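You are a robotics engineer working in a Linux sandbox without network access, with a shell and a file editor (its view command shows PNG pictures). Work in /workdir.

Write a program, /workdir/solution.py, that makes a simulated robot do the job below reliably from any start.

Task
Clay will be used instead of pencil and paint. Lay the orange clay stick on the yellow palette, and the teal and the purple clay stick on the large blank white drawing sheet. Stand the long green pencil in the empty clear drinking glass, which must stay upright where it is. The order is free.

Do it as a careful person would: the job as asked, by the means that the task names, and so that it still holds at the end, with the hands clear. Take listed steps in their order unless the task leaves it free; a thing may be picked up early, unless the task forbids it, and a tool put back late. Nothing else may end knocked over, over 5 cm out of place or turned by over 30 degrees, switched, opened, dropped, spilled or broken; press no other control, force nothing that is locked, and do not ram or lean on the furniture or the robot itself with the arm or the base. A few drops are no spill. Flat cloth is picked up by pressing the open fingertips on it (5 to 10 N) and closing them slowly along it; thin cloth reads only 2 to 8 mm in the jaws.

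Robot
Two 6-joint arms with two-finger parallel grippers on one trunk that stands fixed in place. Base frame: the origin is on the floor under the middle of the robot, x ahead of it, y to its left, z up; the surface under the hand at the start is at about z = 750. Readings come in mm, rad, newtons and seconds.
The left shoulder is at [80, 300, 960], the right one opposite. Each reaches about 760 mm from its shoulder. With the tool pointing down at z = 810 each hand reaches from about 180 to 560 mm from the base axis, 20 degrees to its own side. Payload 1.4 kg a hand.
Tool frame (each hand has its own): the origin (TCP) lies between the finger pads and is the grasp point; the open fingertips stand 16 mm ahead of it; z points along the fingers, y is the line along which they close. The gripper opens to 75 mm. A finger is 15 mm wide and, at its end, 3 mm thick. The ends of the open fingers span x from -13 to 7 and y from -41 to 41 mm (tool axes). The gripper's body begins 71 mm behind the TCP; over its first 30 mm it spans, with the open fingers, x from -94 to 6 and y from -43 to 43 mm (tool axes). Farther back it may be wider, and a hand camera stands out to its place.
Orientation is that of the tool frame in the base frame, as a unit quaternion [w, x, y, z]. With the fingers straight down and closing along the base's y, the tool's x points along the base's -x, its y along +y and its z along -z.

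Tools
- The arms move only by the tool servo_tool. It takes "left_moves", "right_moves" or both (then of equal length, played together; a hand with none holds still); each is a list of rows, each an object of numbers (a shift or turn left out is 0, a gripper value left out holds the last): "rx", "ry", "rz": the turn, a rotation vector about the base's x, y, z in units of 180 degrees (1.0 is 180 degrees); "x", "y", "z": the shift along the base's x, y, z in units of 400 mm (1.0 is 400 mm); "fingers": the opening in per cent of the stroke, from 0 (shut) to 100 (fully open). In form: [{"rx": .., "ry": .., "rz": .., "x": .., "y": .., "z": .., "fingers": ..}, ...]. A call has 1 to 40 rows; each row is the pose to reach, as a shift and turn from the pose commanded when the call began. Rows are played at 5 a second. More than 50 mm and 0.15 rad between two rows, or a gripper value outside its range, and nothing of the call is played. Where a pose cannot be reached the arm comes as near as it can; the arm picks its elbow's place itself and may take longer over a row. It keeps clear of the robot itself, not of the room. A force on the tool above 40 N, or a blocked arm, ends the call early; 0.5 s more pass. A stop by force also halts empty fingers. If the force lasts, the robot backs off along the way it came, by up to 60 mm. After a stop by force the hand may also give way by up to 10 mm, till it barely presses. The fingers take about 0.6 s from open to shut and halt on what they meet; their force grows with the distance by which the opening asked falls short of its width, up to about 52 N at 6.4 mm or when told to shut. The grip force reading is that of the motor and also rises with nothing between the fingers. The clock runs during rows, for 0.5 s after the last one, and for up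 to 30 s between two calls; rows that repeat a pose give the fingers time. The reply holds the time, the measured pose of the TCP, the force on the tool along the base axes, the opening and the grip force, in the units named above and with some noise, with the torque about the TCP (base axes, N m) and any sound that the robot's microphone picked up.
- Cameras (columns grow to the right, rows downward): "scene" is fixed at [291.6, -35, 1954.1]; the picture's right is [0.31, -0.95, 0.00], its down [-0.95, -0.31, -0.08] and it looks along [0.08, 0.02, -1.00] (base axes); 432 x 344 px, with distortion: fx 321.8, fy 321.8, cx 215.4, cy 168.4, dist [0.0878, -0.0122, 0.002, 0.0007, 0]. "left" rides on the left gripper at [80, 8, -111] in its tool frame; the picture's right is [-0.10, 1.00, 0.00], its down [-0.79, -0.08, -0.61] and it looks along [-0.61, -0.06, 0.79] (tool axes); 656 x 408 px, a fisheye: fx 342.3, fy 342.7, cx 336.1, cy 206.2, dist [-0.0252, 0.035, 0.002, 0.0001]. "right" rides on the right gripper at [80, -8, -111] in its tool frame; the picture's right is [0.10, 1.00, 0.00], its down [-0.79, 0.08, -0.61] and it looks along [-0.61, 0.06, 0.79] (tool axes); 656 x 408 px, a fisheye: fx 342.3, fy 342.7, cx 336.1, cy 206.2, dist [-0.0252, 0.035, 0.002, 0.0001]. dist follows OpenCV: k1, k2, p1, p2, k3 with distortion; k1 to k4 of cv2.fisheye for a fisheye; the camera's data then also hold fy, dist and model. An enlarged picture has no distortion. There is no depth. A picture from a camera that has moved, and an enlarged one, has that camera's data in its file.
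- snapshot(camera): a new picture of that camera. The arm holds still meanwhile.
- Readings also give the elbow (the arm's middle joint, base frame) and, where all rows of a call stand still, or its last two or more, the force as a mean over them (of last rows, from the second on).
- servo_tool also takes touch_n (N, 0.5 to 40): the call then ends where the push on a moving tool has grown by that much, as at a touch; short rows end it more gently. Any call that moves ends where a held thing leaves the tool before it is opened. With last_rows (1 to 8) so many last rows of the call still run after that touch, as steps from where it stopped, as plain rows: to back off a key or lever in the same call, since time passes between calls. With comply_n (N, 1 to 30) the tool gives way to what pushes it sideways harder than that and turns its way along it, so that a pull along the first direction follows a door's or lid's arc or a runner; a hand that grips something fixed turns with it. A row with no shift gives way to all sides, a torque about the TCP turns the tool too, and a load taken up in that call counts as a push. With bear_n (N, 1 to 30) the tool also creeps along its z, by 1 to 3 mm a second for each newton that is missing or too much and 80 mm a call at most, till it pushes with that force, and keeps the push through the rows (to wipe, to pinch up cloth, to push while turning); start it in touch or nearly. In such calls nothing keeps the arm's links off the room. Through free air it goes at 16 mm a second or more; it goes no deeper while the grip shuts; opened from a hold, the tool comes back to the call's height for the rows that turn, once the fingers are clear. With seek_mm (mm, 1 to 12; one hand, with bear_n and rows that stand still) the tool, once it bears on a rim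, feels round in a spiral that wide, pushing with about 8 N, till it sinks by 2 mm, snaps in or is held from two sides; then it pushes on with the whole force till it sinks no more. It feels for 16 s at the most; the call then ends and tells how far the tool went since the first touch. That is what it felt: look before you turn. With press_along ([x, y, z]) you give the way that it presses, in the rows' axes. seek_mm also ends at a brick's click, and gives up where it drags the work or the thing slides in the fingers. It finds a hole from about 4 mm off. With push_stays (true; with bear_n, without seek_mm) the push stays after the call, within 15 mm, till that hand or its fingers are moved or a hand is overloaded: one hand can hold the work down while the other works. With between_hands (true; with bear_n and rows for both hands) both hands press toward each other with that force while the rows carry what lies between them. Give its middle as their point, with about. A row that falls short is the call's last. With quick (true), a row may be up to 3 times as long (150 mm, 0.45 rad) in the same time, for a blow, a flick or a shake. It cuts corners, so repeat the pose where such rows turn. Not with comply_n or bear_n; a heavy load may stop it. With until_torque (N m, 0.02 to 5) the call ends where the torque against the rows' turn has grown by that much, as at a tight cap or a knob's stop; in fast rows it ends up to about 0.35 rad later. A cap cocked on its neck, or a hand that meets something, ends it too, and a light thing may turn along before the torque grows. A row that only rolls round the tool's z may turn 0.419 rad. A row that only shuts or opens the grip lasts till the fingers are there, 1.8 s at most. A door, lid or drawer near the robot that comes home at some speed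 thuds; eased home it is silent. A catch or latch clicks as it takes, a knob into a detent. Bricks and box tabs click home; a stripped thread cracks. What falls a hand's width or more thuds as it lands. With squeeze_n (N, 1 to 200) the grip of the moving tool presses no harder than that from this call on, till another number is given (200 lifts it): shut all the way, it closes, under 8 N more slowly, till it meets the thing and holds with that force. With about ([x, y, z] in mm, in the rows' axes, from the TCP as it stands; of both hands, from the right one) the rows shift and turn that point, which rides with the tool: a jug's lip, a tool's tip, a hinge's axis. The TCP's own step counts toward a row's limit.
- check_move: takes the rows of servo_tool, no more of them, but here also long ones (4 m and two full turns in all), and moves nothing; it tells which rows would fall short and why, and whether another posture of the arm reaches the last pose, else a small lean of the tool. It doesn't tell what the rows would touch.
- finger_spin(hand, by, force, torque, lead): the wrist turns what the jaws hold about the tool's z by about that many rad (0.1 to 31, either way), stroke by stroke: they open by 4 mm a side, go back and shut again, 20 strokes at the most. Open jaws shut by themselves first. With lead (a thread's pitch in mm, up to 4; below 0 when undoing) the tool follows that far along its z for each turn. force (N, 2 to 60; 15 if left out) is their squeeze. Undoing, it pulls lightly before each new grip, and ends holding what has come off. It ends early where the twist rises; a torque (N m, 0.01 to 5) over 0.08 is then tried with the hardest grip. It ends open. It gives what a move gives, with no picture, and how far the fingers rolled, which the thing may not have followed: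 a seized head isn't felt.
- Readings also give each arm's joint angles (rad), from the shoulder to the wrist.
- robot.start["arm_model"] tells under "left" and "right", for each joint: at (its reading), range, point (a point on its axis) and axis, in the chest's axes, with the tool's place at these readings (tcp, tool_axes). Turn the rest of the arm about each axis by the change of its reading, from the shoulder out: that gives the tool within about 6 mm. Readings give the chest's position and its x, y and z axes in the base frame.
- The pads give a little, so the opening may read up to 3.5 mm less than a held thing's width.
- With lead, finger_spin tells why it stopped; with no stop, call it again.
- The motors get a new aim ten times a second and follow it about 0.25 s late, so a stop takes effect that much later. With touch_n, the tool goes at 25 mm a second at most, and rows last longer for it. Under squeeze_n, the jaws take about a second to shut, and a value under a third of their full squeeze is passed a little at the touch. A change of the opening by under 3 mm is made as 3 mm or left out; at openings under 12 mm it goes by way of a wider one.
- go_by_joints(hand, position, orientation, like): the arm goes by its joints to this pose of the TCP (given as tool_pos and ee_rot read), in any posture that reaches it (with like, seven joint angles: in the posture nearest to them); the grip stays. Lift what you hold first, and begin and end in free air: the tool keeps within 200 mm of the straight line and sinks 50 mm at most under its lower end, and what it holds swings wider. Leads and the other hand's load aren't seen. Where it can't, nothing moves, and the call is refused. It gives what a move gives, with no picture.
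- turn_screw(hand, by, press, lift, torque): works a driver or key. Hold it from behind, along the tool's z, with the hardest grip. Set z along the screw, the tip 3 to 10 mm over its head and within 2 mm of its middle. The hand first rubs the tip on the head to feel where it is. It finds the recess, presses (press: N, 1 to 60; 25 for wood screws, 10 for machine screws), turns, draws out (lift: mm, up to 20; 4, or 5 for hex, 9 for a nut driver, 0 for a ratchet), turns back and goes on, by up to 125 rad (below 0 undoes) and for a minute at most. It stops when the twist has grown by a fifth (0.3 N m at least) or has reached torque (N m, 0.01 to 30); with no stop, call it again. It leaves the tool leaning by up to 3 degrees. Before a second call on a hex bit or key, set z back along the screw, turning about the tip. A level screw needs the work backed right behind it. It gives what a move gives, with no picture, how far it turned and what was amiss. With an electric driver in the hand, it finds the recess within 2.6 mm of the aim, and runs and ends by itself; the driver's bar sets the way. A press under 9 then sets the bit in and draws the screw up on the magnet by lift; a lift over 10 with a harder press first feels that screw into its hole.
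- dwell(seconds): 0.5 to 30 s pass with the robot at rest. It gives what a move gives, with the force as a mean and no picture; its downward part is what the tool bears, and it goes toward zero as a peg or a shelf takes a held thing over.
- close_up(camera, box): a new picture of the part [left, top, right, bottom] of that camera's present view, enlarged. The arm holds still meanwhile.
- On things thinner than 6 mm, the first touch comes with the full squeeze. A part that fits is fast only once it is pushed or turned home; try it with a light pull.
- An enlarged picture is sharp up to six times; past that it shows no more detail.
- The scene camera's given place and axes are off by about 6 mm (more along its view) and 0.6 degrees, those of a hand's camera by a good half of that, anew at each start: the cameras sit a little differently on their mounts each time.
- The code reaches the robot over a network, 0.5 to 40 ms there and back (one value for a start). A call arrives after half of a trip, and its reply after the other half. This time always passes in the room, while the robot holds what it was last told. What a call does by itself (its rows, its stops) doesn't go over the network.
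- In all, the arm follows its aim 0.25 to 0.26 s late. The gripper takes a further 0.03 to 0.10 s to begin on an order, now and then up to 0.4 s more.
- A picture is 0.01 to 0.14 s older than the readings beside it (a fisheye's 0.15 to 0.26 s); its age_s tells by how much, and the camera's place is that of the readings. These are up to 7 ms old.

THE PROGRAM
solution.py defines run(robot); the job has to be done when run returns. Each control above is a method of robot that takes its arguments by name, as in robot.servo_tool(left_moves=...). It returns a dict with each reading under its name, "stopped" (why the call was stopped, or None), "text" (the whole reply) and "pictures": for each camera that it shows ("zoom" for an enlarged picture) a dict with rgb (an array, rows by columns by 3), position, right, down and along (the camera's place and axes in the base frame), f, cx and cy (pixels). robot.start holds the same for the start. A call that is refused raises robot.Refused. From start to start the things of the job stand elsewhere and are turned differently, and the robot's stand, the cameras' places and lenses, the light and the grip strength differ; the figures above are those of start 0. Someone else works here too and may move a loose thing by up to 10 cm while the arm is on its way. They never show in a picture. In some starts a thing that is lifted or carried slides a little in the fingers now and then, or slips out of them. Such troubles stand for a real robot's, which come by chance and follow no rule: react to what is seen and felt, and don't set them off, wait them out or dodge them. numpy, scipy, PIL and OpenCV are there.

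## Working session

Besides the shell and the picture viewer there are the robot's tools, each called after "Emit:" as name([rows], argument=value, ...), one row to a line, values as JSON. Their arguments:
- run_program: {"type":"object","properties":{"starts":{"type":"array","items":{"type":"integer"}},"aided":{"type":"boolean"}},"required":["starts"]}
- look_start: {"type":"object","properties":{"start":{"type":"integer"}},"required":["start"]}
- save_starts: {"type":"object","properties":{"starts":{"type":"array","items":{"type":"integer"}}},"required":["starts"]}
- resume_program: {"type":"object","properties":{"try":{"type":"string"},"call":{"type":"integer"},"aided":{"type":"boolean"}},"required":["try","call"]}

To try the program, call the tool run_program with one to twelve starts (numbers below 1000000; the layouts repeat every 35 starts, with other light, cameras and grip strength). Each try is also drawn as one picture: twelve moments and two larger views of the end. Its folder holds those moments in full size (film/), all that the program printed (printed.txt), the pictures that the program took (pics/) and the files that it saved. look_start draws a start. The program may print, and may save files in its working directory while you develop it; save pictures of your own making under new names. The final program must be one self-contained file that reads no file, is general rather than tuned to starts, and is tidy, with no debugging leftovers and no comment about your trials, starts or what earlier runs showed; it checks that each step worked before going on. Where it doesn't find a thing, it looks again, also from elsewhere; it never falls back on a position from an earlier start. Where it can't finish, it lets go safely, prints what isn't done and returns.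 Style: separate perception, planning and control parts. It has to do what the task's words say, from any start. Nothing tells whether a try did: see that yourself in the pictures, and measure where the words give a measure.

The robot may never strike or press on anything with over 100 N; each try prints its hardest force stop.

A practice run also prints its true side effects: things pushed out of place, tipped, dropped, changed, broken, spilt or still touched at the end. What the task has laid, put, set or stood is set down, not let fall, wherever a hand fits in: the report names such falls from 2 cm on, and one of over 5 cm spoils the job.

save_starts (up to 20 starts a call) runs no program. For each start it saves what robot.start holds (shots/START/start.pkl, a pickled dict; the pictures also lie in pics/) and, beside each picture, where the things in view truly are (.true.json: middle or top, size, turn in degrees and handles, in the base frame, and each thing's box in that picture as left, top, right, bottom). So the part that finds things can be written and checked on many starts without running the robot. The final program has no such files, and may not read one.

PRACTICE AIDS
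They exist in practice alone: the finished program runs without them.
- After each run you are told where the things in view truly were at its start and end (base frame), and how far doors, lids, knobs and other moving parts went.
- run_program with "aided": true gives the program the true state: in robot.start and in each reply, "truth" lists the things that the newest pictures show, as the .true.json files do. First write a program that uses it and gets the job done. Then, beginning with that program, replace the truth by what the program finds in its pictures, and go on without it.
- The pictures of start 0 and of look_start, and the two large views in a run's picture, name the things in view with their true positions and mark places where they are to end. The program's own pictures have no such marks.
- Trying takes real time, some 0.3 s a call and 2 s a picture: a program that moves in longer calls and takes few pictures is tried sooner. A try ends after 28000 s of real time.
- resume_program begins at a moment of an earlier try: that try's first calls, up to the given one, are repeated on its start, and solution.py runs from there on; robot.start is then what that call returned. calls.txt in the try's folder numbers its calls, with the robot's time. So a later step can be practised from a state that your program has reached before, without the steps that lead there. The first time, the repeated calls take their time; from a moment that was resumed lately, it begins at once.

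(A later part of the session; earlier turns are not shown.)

View /workdir/viz/m0.png

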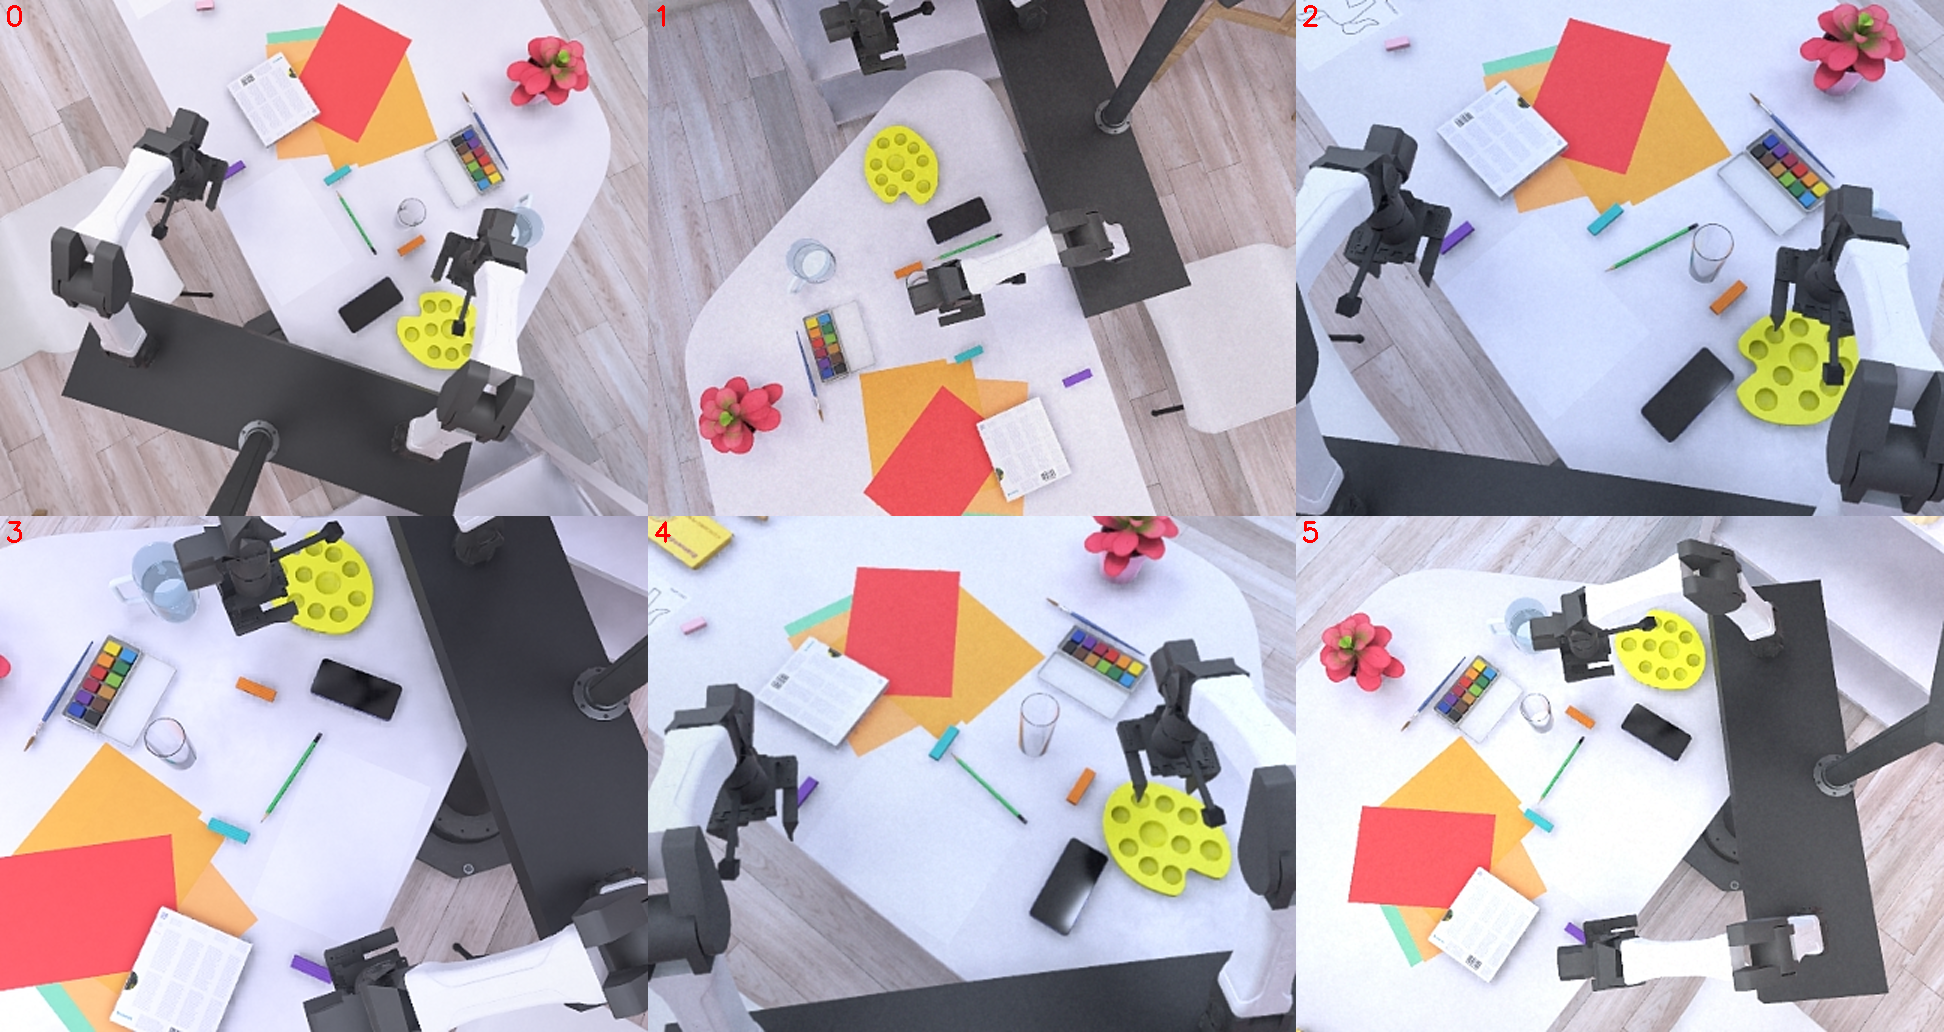

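View /workdir/viz/m6.png

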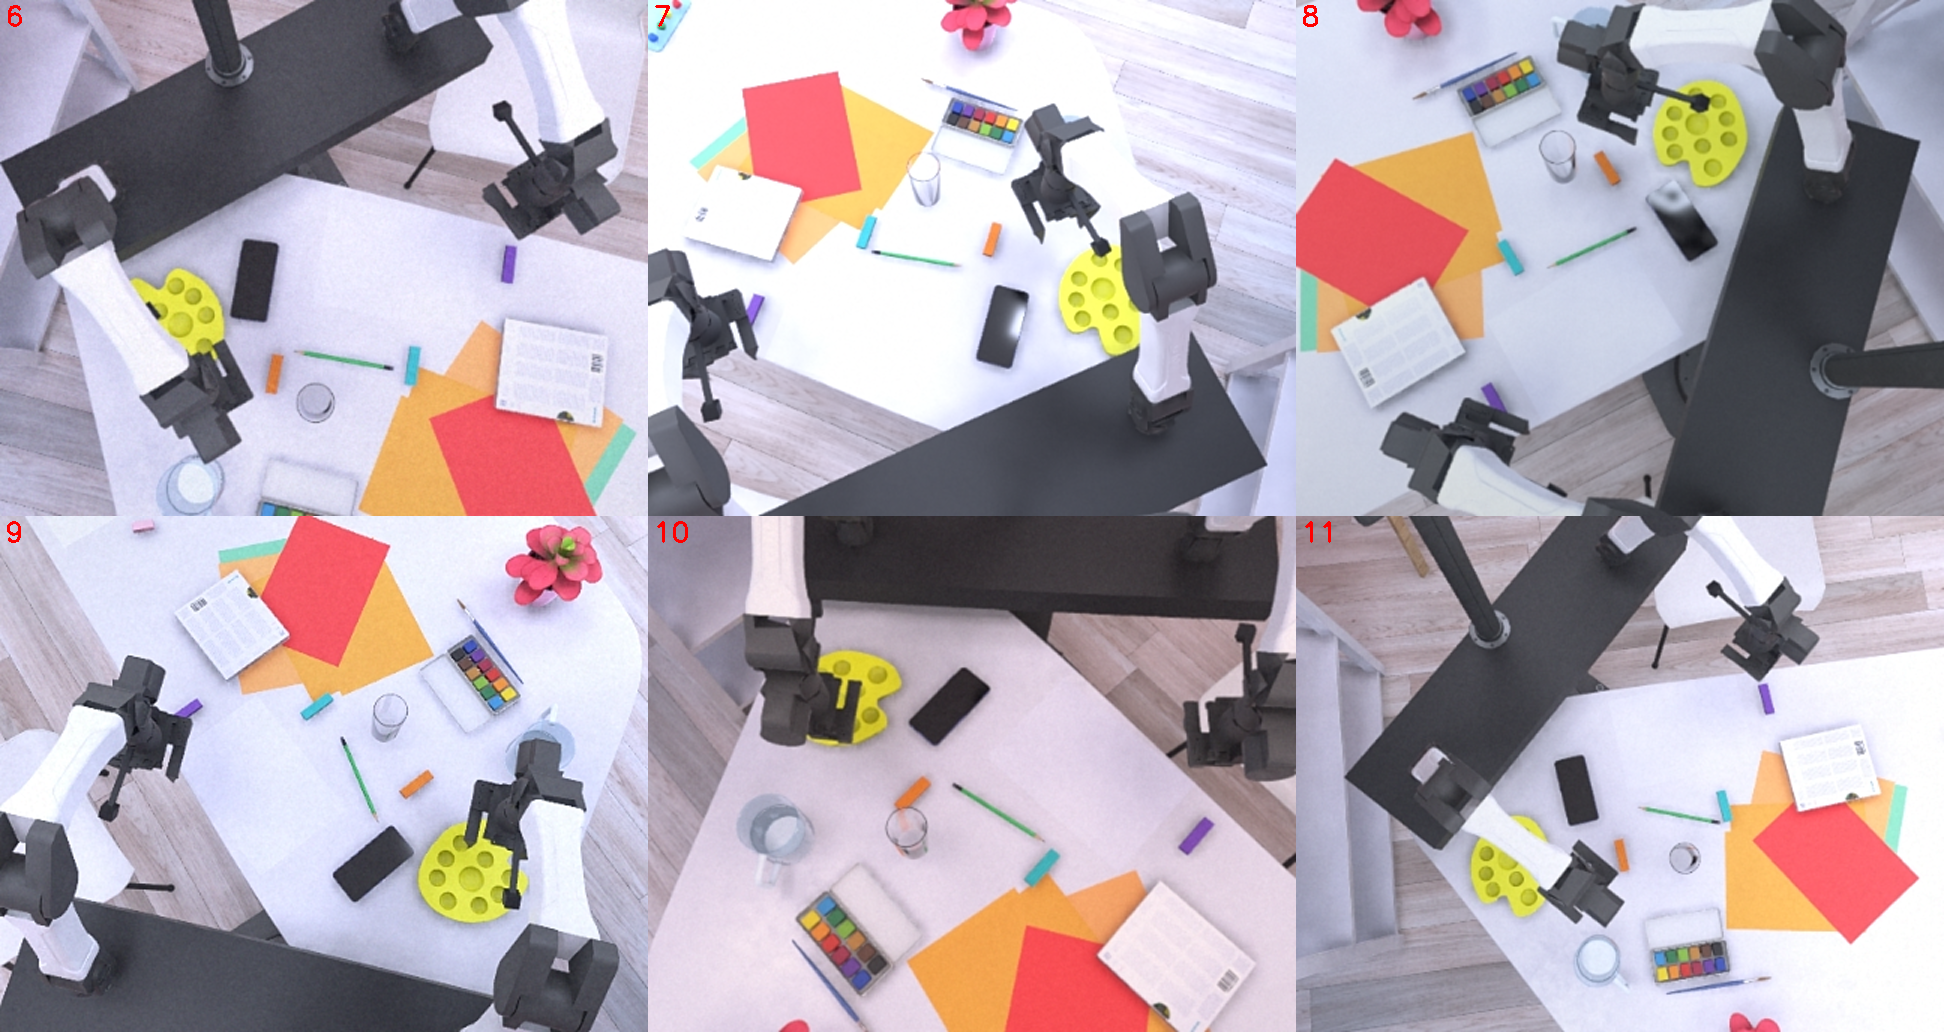

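View /workdir/viz/m12.png

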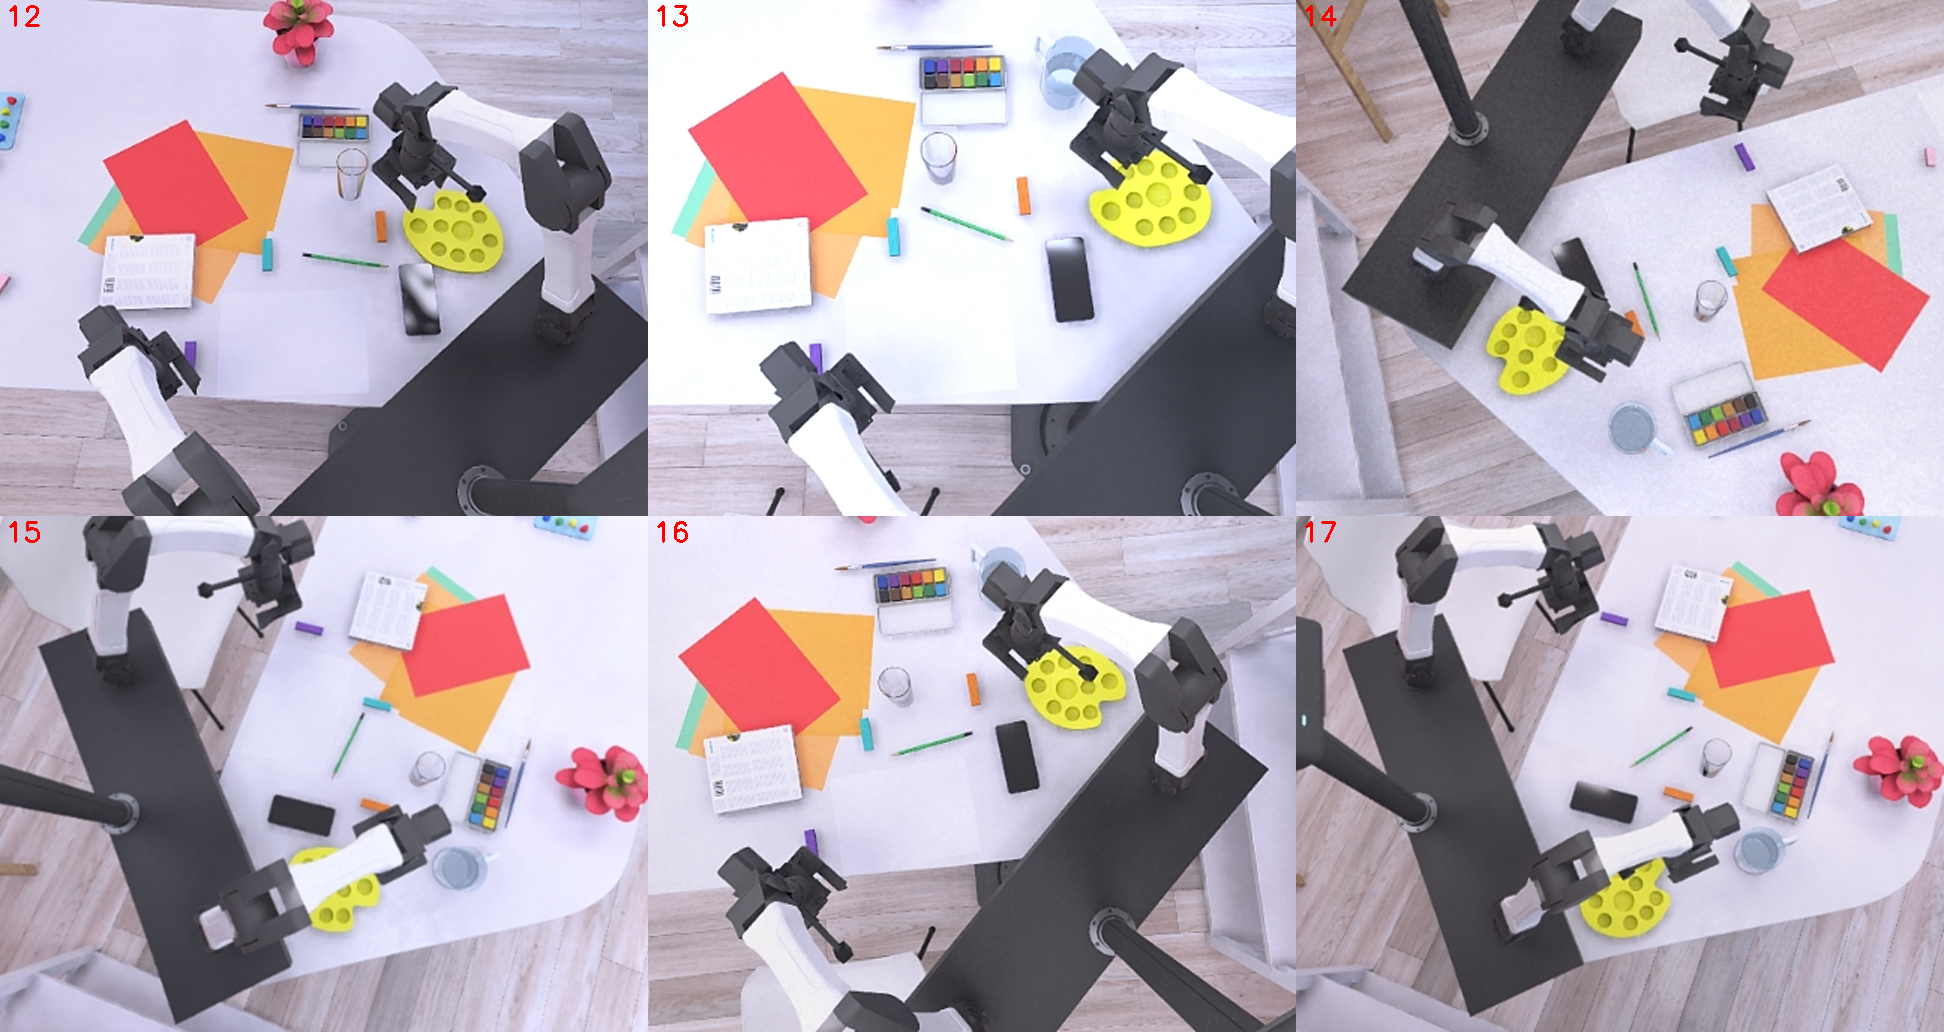

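View /workdir/viz/m18.png

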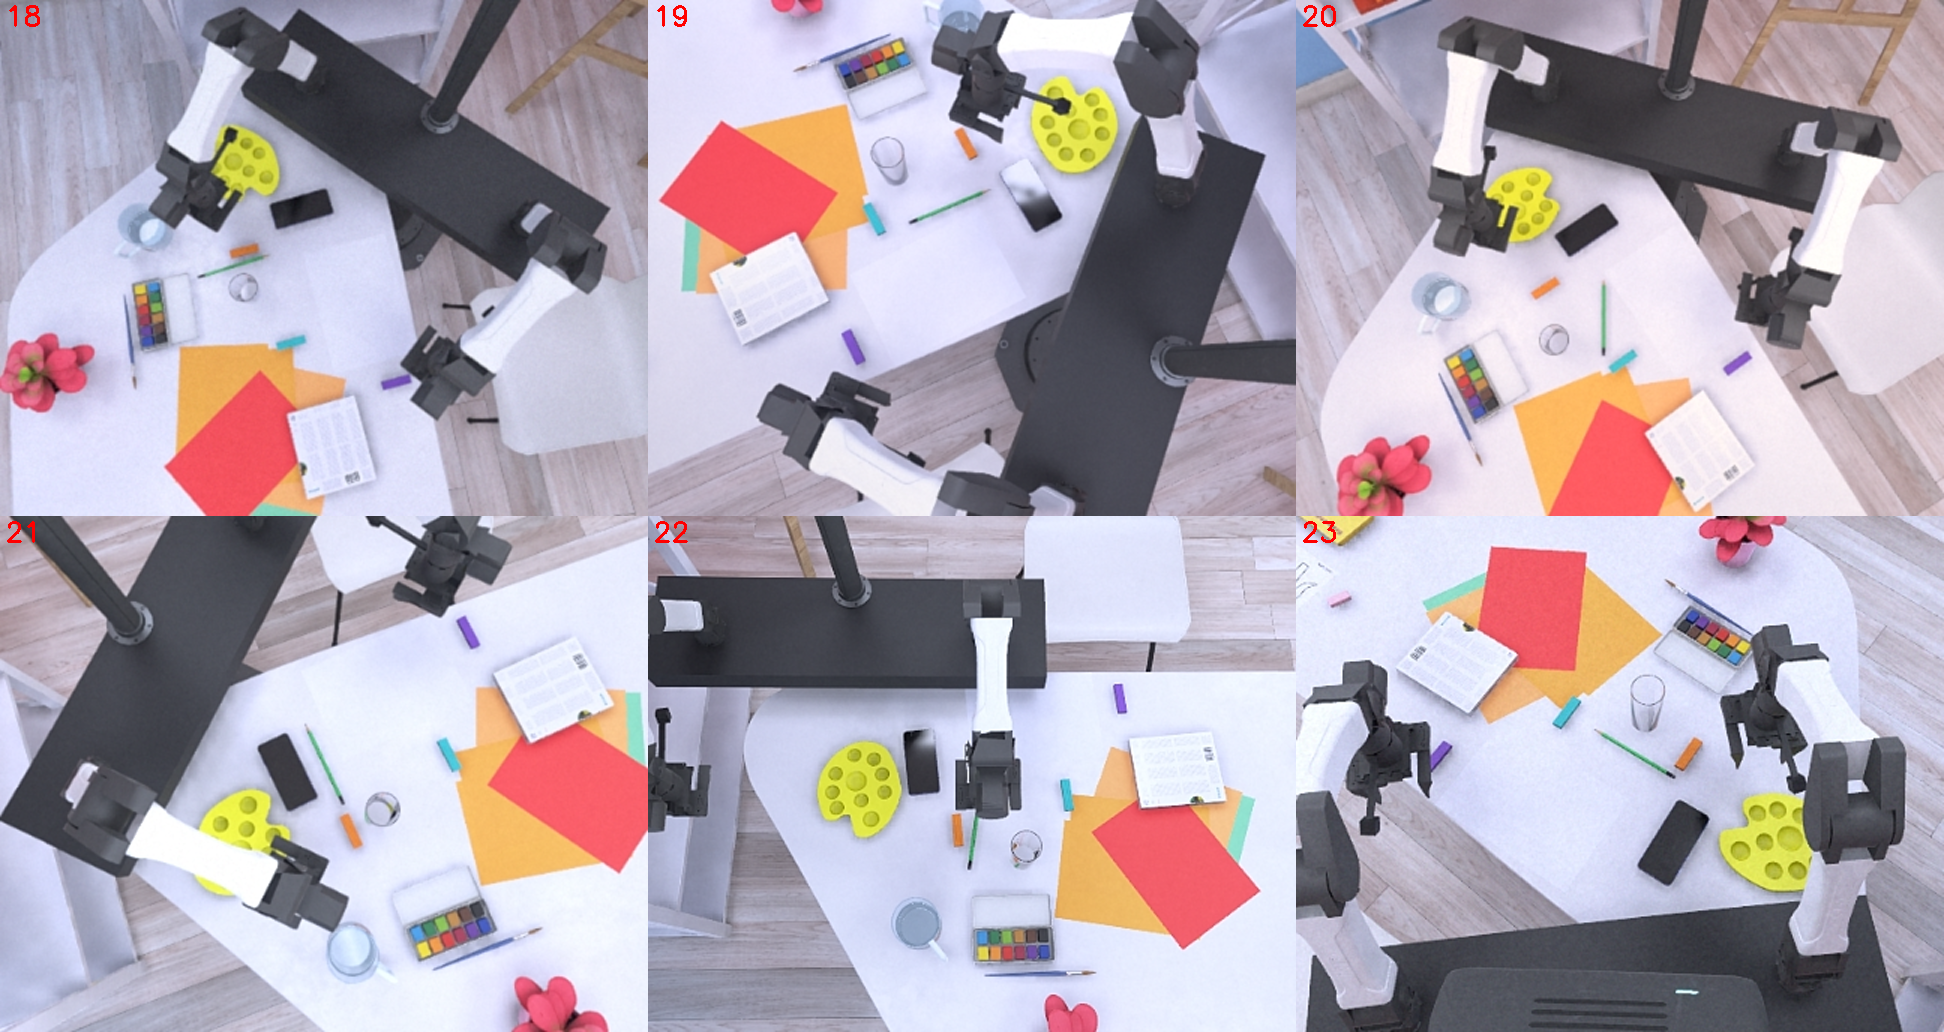

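View /workdir/viz/m24.png

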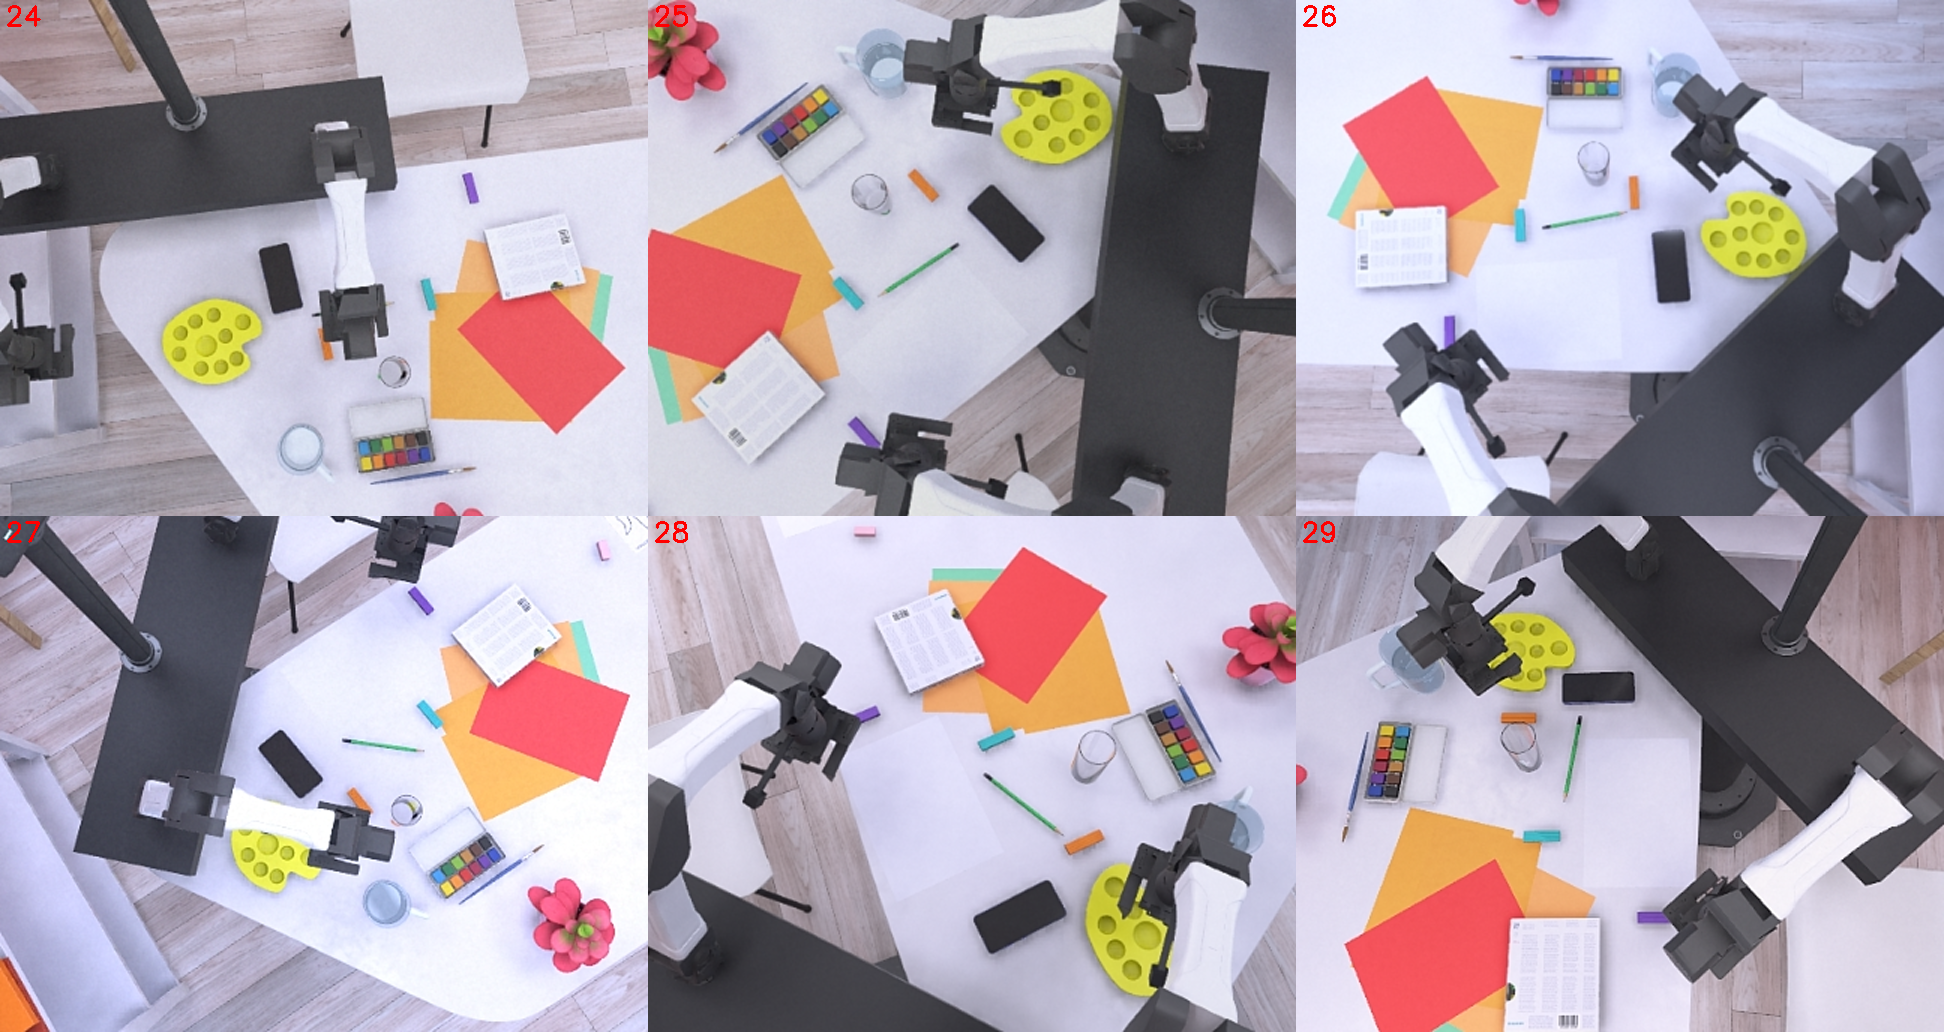

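View /workdir/viz/m30.png

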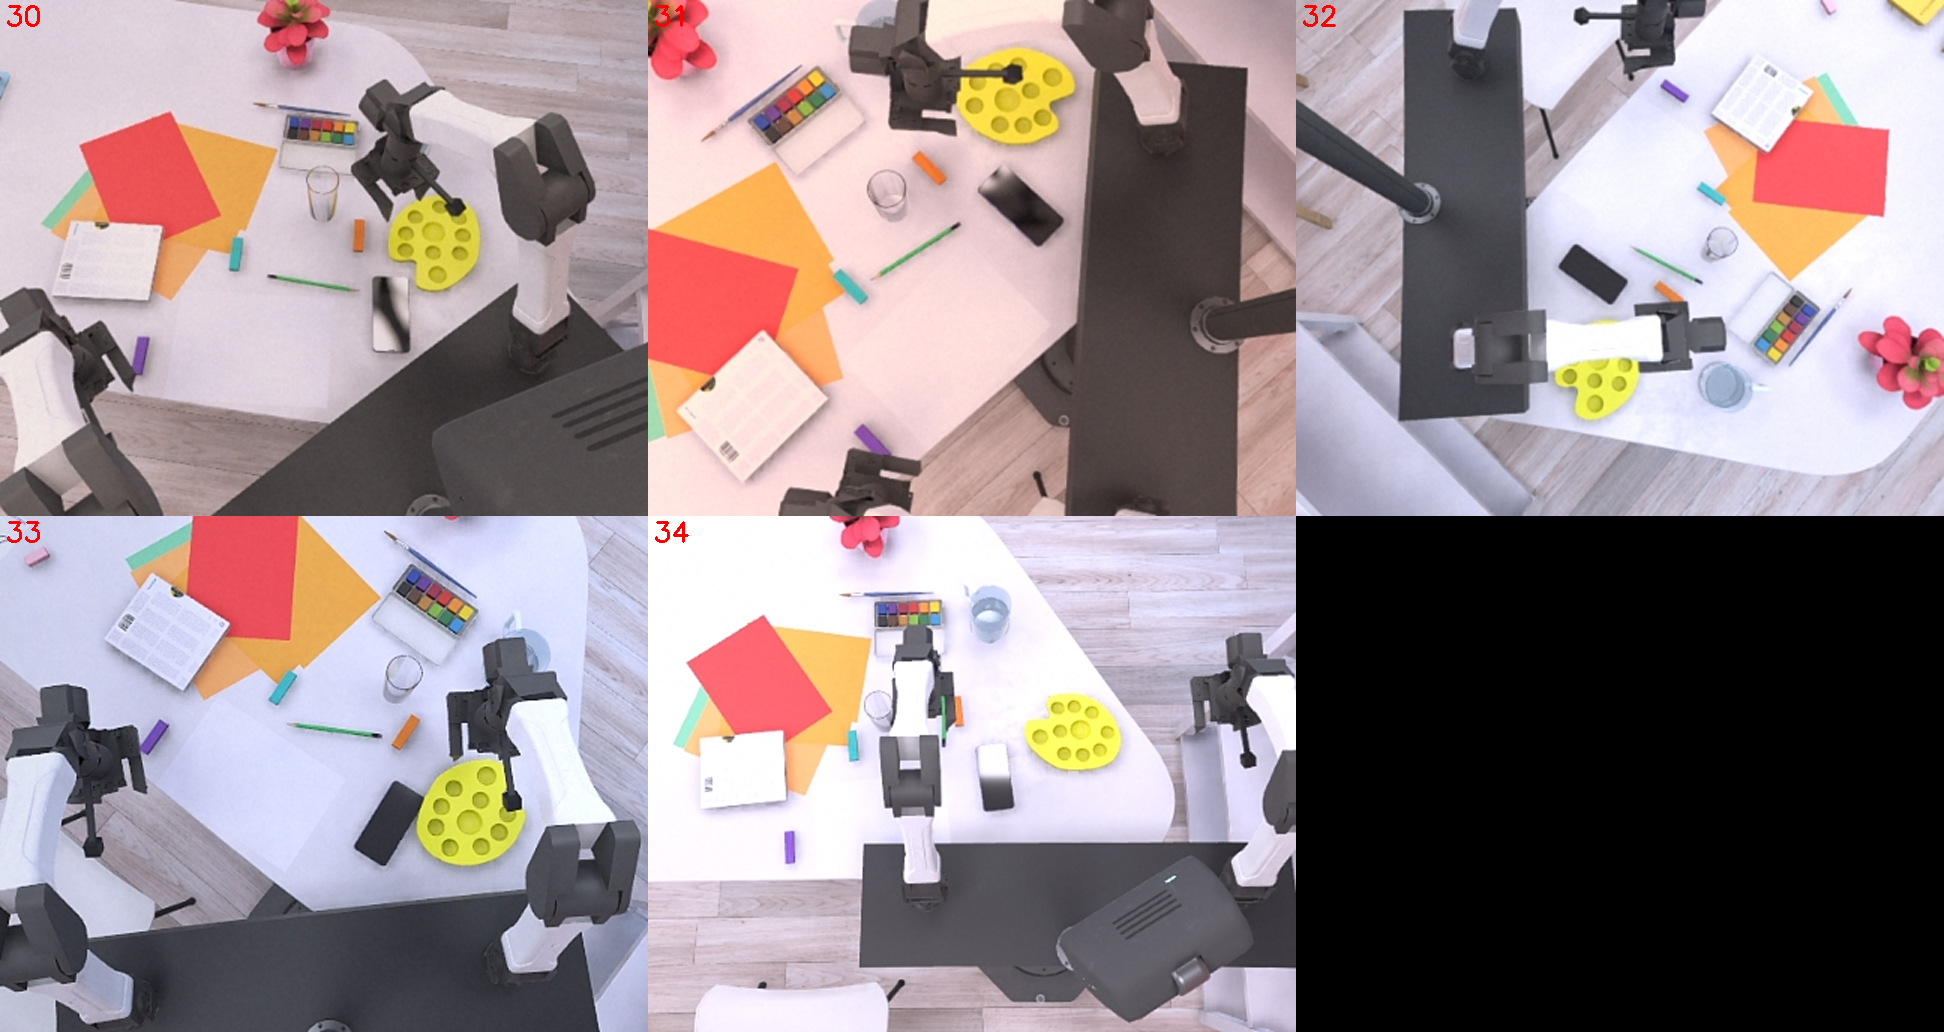

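```bash
cd /workdir
cat > dev/sat.py <<'E'
import pickle, numpy as np, cv2, json
for s in range(35):
    d=pickle.load(open(f'shots/{s}/start.pkl','rb'))
    o=[]
    for c in ('scene','left','right'):
        p=d['pictures'][c]; im=p['rgb']
        g=im.reshape(-1,3); m=g.min(1); sel=g[m>=np.percentile(m,75)]
        o.append(f"{c} {im.shape[1]}x{im.shape[0]} f{p['f']:.0f} {p['model'][:4]} {np.median(sel,0).astype(int)} sat{(m>=254).mean():.2f}")
    print(s,' | '.join(o))
ims=[]
for s in (5,7,34,13):
    d=pickle.load(open(f'shots/{s}/start.pkl','rb'))
    ims.append(np.hstack([cv2.resize(d['pictures'][c]['rgb'][:,:,::-1],(656,408)) for c in ('left','right')]))
cv2.imwrite('viz/a.png',cv2.resize(np.vstack(ims),None,fx=0.8,fy=0.8,interpolation=cv2.INTER_AREA))
E
python3 dev/sat.py
```

```text
0 scene 432x344 f322 radi [230 228 243] sat0.00 | left 656x408 f342 fish [231 225 240] sat0.00 | right 656x408 f342 fish [233 235 255] sat0.03
1 scene 432x344 f409 radi [221 217 233] sat0.00 | left 656x408 f342 fish [223 216 238] sat0.00 | right 656x408 f342 fish [255 254 255] sat0.12
2 scene 432x344 f450 radi [213 224 254] sat0.00 | left 656x408 f342 fish [242 245 255] sat0.04 | right 656x408 f342 fish [202 207 238] sat0.00
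3 scene 432x344 f444 radi [234 235 255] sat0.00 | left 656x408 f342 fish [255 255 255] sat0.24 | right 656x408 f342 fish [212 226 255] sat0.00
4 scene 432x344 f454 radi [224 233 254] sat0.00 | left 656x408 f342 fish [222 218 239] sat0.00 | right 656x408 f342 fish [203 204 234] sat0.00
5 scene 432x344 f458 radi [249 252 255] sat0.05 | left 656x408 f342 fish [239 239 255] sat0.03 | right 656x408 f342 fish [183 185 202] sat0.00
6 scene 432x344 f422 radi [232 230 251] sat0.01 | left 656x408 f342 fish [237 233 250] sat0.01 | right 656x408 f342 fish [222 220 241] sat0.00
7 scene 432x344 f416 radi [255 255 255] sat0.26 | left 656x408 f342 fish [255 255 255] sat0.17 | right 656x408 f342 fish [229 239 255] sat0.03
8 scene 432x344 f420 radi [209 215 234] sat0.00 | left 656x408 f342 fish [250 248 255] sat0.06 | right 656x408 f342 fish [206 208 232] sat0.00
9 scene 432x344 f402 radi [233 236 255] sat0.00 | left 656x408 f342 fish [235 234 255] sat0.01 | right 656x408 f342 fish [220 225 252] sat0.02
10 scene 432x344 f440 radi [230 215 232] sat0.00 | left 656x408 f342 fish [233 231 250] sat0.02 | right 656x408 f342 fish [226 220 238] sat0.00
11 scene 432x344 f458 radi [245 245 255] sat0.06 | left 656x408 f342 fish [250 224 230] sat0.00 | right 656x408 f342 fish [255 255 255] sat0.26
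12 scene 432x344 f379 radi [220 217 243] sat0.00 | left 656x408 f342 fish [192 193 215] sat0.00 | right 656x408 f342 fish [229 230 254] sat0.03
13 scene 432x344 f437 radi [254 255 255] sat0.19 | left 656x408 f342 fish [241 240 255] sat0.03 | right 656x408 f342 fish [220 221 245] sat0.00
14 scene 432x344 f458 radi [229 227 245] sat0.00 | left 656x408 f342 fish [232 221 240] sat0.01 | right 656x408 f342 fish [194 194 213] sat0.00
15 scene 432x344 f324 radi [237 236 254] sat0.00 | left 656x408 f342 fish [255 255 255] sat0.16 | right 656x408 f342 fish [243 239 255] sat0.05
16 scene 432x344 f364 radi [234 230 248] sat0.01 | left 656x408 f342 fish [246 244 255] sat0.04 | right 656x408 f342 fish [213 212 235] sat0.00
17 scene 432x344 f428 radi [231 226 243] sat0.00 | left 656x408 f342 fish [253 253 255] sat0.10 | right 656x408 f342 fish [239 230 253] sat0.03
18 scene 432x344 f329 radi [220 223 250] sat0.00 | left 656x408 f342 fish [212 215 240] sat0.00 | right 656x408 f342 fish [220 215 237] sat0.02
19 scene 432x344 f376 radi [229 227 253] sat0.01 | left 656x408 f342 fish [167 174 199] sat0.00 | right 656x408 f342 fish [248 247 255] sat0.06
20 scene 432x344 f323 radi [242 233 244] sat0.00 | left 656x408 f342 fish [220 216 229] sat0.00 | right 656x408 f342 fish [218 215 227] sat0.00
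21 scene 432x344 f384 radi [237 242 255] sat0.01 | left 656x408 f342 fish [232 236 254] sat0.02 | right 656x408 f342 fish [205 211 240] sat0.00
22 scene 432x344 f458 radi [231 237 255] sat0.00 | left 656x408 f342 fish [234 248 255] sat0.00 | right 656x408 f342 fish [235 232 252] sat0.00
23 scene 432x344 f429 radi [228 232 255] sat0.00 | left 656x408 f342 fish [231 235 255] sat0.00 | right 656x408 f342 fish [219 225 252] sat0.00
24 scene 432x344 f458 radi [226 226 243] sat0.00 | left 656x408 f342 fish [227 222 246] sat0.00 | right 656x408 f342 fish [227 199 203] sat0.00
25 scene 432x344 f417 radi [214 214 228] sat0.00 | left 656x408 f342 fish [255 253 255] sat0.12 | right 656x408 f342 fish [221 216 238] sat0.00
26 scene 432x344 f367 radi [232 237 255] sat0.00 | left 656x408 f342 fish [231 232 252] sat0.01 | right 656x408 f342 fish [209 212 239] sat0.00
27 scene 432x344 f458 radi [243 244 255] sat0.02 | left 656x408 f342 fish [234 238 255] sat0.04 | right 656x408 f342 fish [240 253 255] sat0.04
28 scene 432x344 f429 radi [226 224 247] sat0.00 | left 656x408 f342 fish [221 220 250] sat0.00 | right 656x408 f342 fish [204 201 225] sat0.00
29 scene 432x344 f379 radi [224 220 239] sat0.00 | left 656x408 f342 fish [235 237 255] sat0.01 | right 656x408 f342 fish [204 205 230] sat0.00
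30 scene 432x344 f391 radi [223 210 220] sat0.00 | left 656x408 f342 fish [228 222 235] sat0.00 | right 656x408 f342 fish [240 224 230] sat0.00
31 scene 432x344 f458 radi [254 223 221] sat0.00 | left 656x408 f342 fish [224 219 235] sat0.00 | right 656x408 f342 fish [210 208 226] sat0.00
32 scene 432x344 f348 radi [244 244 255] sat0.01 | left 656x408 f342 fish [231 231 245] sat0.00 | right 656x408 f342 fish [237 239 254] sat0.03
33 scene 432x344 f406 radi [216 221 251] sat0.00 | left 656x408 f342 fish [233 233 254] sat0.01 | right 656x408 f342 fish [222 225 253] sat0.02
34 scene 432x344 f458 radi [255 254 255] sat0.14 | left 656x408 f342 fish [216 222 245] sat0.00 | right 656x408 f342 fish [204 193 210] sat0.00
```

View /workdir/viz/a.png

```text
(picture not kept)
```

```bash
cd /workdir; cat > solution.py <<'E'
import numpy as np, pickle, time
from scipy.spatial.transform import Rotation as Rot
LOG=[]
def rec(tag,r):
    LOG.append((tag,r)); return r
def pose(r,h):
    q=r[h+'_ee_rot']; return np.array(r[h+'_tool_pos']),Rot.from_quat([q[1],q[2],q[3],q[0]])
def run(robot):
    st={'r':robot.start}
    def mv(h,dp,rv=(0,0,0),fingers=None,n=None,hold=0,**kw):
        dp=np.array(dp,float); rv=np.array(rv,float)
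        n=n or int(max(1,np.ceil(np.linalg.norm(dp)/35),np.ceil(np.linalg.norm(rv)/0.12)))
        rows=[]
        for i in list(range(1,n+1))+[n]*hold:
            a=i/n; row=dict(x=dp[0]*a/400,y=dp[1]*a/400,z=dp[2]*a/400,rx=rv[0]*a/np.pi,ry=rv[1]*a/np.pi,rz=rv[2]*a/np.pi)
            if fingers is not None: row['fingers']=fingers
            rows.append(row)
        t=time.time()
        r=robot.servo_tool(**{h+'_moves':rows},**kw); p0,R0=pose(st['r'],h); p,R=pose(r,h); st['r']=r
        print('mv',h,dp,rv,'->',p,'d',np.round(p-p0,1),np.round((R*R0.inv()).as_rotvec(),3),r[h+'_wrist_force'],r['stopped'],list(r.get('pictures',{})),'t',r['t'],round(time.time()-t,2))
        return rec('mv',r)
    r=mv('left',(0,0,60)); print(r['text']); print({k:v for k,v in r.items() if k not in('text','pictures')})
    mv('left',(0,0,0)); mv('left',(0,0,0),n=3)
    mv('left',(0,0,3));mv('left',(0,0,3));mv('left',(0,0,-3));mv('left',(0,0,-3));mv('left',(3,0,0));mv('left',(3,0,0));mv('left',(0,3,0));mv('left',(0,3,0))
    mv('right',(0,0,60))
    mv('left',(-30,-200,30))
    r=rec('left',robot.snapshot(camera='left')); print(r['text'], list(r))
    r=rec('left',robot.snapshot(camera='left'))
    r=rec('zl',robot.close_up(camera='left',box=[200,50,456,250])); print(r['text'],{k:(v if k!='rgb' else v.shape) for k,v in r['pictures']['zoom'].items()})
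    mv('left',(-100,400,0))
    mv('right',(-100,-200,0))
    rec('scene',robot.snapshot(camera='scene'))
    r=rec('zs',robot.close_up(camera='scene',box=[100,60,300,260])); print(r['text'],{k:(v if k!='rgb' else v.shape) for k,v in r['pictures']['zoom'].items()})
    r=rec('zs',robot.close_up(camera='scene',box=[150,90,222,162])); print(r['text'],{k:(v if k!='rgb' else v.shape) for k,v in r['pictures']['zoom'].items()})
    r=rec('zs',robot.close_up(camera='scene',box=[80,170,200,290]))
    r=rec('zs',robot.close_up(camera='scene',box=[0,0,432,344])); print(r['text'],{k:(v if k!='rgb' else v.shape) for k,v in r['pictures']['zoom'].items()})
    r=robot.check_move(right_moves=[dict(x=0.5),dict(x=1.5)]); print(r)
    pickle.dump(LOG,open('log.pkl','wb'))
E
```

```text
(no output)
```

Emit:
run_program(starts=[7], aided=true)

```text
start 7: the program ran to its end; ended at 17 s after 24 calls; force stops 0; side effects: none; picture: runs/003_start7/film.png
truly, at the start (base frame, mm): clay stick middle [474.0, -205.0, 755.0]; paint palette middle [275.0, -358.0, 756.0], turned 77.0 degrees; clay stick middle [587.0, 21.0, 755.0]; drawing sheet middle [410.0, 99.0, 750.0], its own corners [[585.0, 147.0, 750.0], [423.0, 281.0, 750.0], [234.0, 52.0, 750.0], [396.0, -82.0, 750.0]], 100% lying open; clay stick middle [516.0, 276.0, 755.0]; pencil middle [494.0, -53.0, 753.0], turned -123.0 degrees; water glass middle [614.0, -122.0, 816.0], turned 15.0 degrees; mobile phone middle [305.0, -153.0, 754.0], turned 142.0 degrees; water jug middle [589.0, -405.0, 815.0], turned 175.0 degrees; phone power button middle [273.0, -174.0, 754.0], slid to -0.0 (shut 0.0, open 1.0); phone volume button middle [250.0, -155.0, 754.0], slid to -0.0 (shut 0.0, open 1.0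); paint box middle [700.0, -269.0, 758.0], turned 47.0 degrees; modelling clay box middle [717.0, 231.0, 760.0], turned 140.0 degrees; pale paper sheet middle [757.0, 141.0, 750.0], its own corners [[935.0, 105.0, 750.0], [850.0, 297.0, 750.0], [579.0, 176.0, 750.0], [664.0, -16.0, 750.0]], 100% lying open; clay box flap middle [778.0, 180.0, 759.0], turned to 0.0 degrees (shut 0.0, open 170.0); art brush middle [803.0, -293.0, 755.0], turned 47.0 degrees
truly, at the end (base frame, mm): clay stick middle [474.0, -205.0, 755.0]; paint palette middle [275.0, -358.0, 756.0], turned 77.0 degrees; clay stick middle [587.0, 21.0, 755.0]; drawing sheet middle [410.0, 99.0, 750.0], its own corners [[585.0, 147.0, 750.0], [423.0, 281.0, 750.0], [234.0, 52.0, 750.0], [396.0, -82.0, 750.0]], 100% lying open; clay stick middle [516.0, 276.0, 755.0]; pencil middle [494.0, -53.0, 753.0], turned -123.0 degrees; water glass middle [614.0, -122.0, 816.0], turned 15.0 degrees; water jug middle [589.0, -405.0, 815.0], turned 175.0 degrees; mobile phone middle [305.0, -153.0, 754.0], turned 142.0 degrees; phone volume button middle [250.0, -155.0, 754.0], slid to -0.0 (shut 0.0, open 1.0)
truly, parts that move: phone power button slides from 0 (shut) to 1 (open) mm: -0 at the start, -0 to -0 on the way, -0 at the end; phone volume button slides from 0 (shut) to 1 (open) mm: -0 at the start, -0 to -0 on the way, -0 at the end; clay box flap turns from 0 (shut) to 170 (open) degrees: 0 at the start, 0 to 0 on the way, 0 at the end
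position': array([  83. ,   12.3, 1921.1]), 'right': array([-0.3876, -0.9218,  0.    ]), 'down': array([-0.8678,  0.3649, -0.3374]), 'along': array([ 0.311 , -0.1308, -0.9414]), 'f': 421.0, 'cx': 215.5, 'cy': 168.3, 'age_s': 0.024, 'rgb': (343, 432, 3)}
{'stopped': None, 'text': 'right hand would fall short: row 1, 2 (row 1: joint 4 at its end (1 is at the shoulder); short by 60.0 mm and 0.0 rad; no clear posture reaches the last pose from here)', 'right hand would fall short': 'row 1, 2 (row 1: joint 4 at its end (1 is at the shoulder); short by 60.0 mm and 0.0 rad; no clear posture reaches the last pose from here)', 'truth': [{'name': 'clay stick', 'centre': [474.0, -205.0, 755.0], 'corners': [[453.0, -175.0, 755.0], [441.0, -190.0, 755.0], [494.0, -235.0, 755.0], [507.0, -220.0, 755.0]], 'top_z': 759.0}, {'name': 'paint palette', 'centre': [275.0, -358.0, 756.0], 'size': [178.0, 214.0, 12.0], 'yaw': 77.0, 'tilt': 0, 'foot_top_z': [750.0, 762.0]}, {'name': 'clay stick', 'centre': [587.0, 21.0, 755.0], 'corners': [[566.0, 51.0, 755.0], [554.0, 36.0, 755.0], [608.0, -8.0, 755.0], [620.0, 7.0, 755.0]], 'top_z': 760.0}, {'name': 'drawing sheet', 'centre': [410.0, 99.0, 750.0], 'corners': [[423.0, 281.0, 750.0], [234.0, 52.0, 750.0], [396.0, -82.0, 750.0], [585.0, 147.0, 750.0]], 'top_z': 750.0, 'own_corners': [[585.0, 147.0, 750.0], [423.0, 281.0, 750.0], [234.0, 52.0, 750.0], [396.0, -82.0, 750.0]], 'lies_open': 1.0}, {'name': 'clay stick', 'centre': [516.0, 276.0, 755.0], 'corners': [[496.0, 305.0, 755.0], [483.0, 290.0, 755.0], [537.0, 246.0, 755.0], [549.0, 261.0, 755.0]], 'top_z': 759.0}, {'name': 'pencil', 'centre': [494.0, -53.0, 753.0], 'size': [187.0, 8.0, 7.0], 'yaw': -123.0, 'tilt': 0, 'foot_top_z': [750.0, 757.0]}, {'name': 'water glass', 'centre': [614.0, -122.0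, 816.0], 'size': [62.0, 60.0, 132.0], 'yaw': 15.0, 'tilt': 0, 'foot_top_z': [750.0, 882.0]}, {'name': 'water jug', 'centre': [589.0, -405.0, 815.0], 'size': [139.0, 90.0, 130.0], 'yaw': 175.0, 'tilt': 0, 'foot_top_z': [750.0, 880.0]}, {'name': 'phone power button', 'centre': [273.0, -174.0, 754.0], 'moves': 'slides', 'axis': [0.62, 0.79, 0.0], 'now': -0.0, 'shut_open': [0.0, 1.0]}, {'name': 'mobile phone', 'centre': [305.0, -153.0, 754.0], 'size': [153.0, 71.0, 8.0], 'yaw': 142.0, 'tilt': 0, 'foot_top_z': [750.0, 758.0]}, {'name': 'phone volume button', 'centre': [250.0, -155.0, 754.0], 'moves': 'slides', 'axis': [0.62, 0.79, 0.0], 'now': -0.0, 'shut_open': [0.0, 1.0]}], 'pictures': {}}
```

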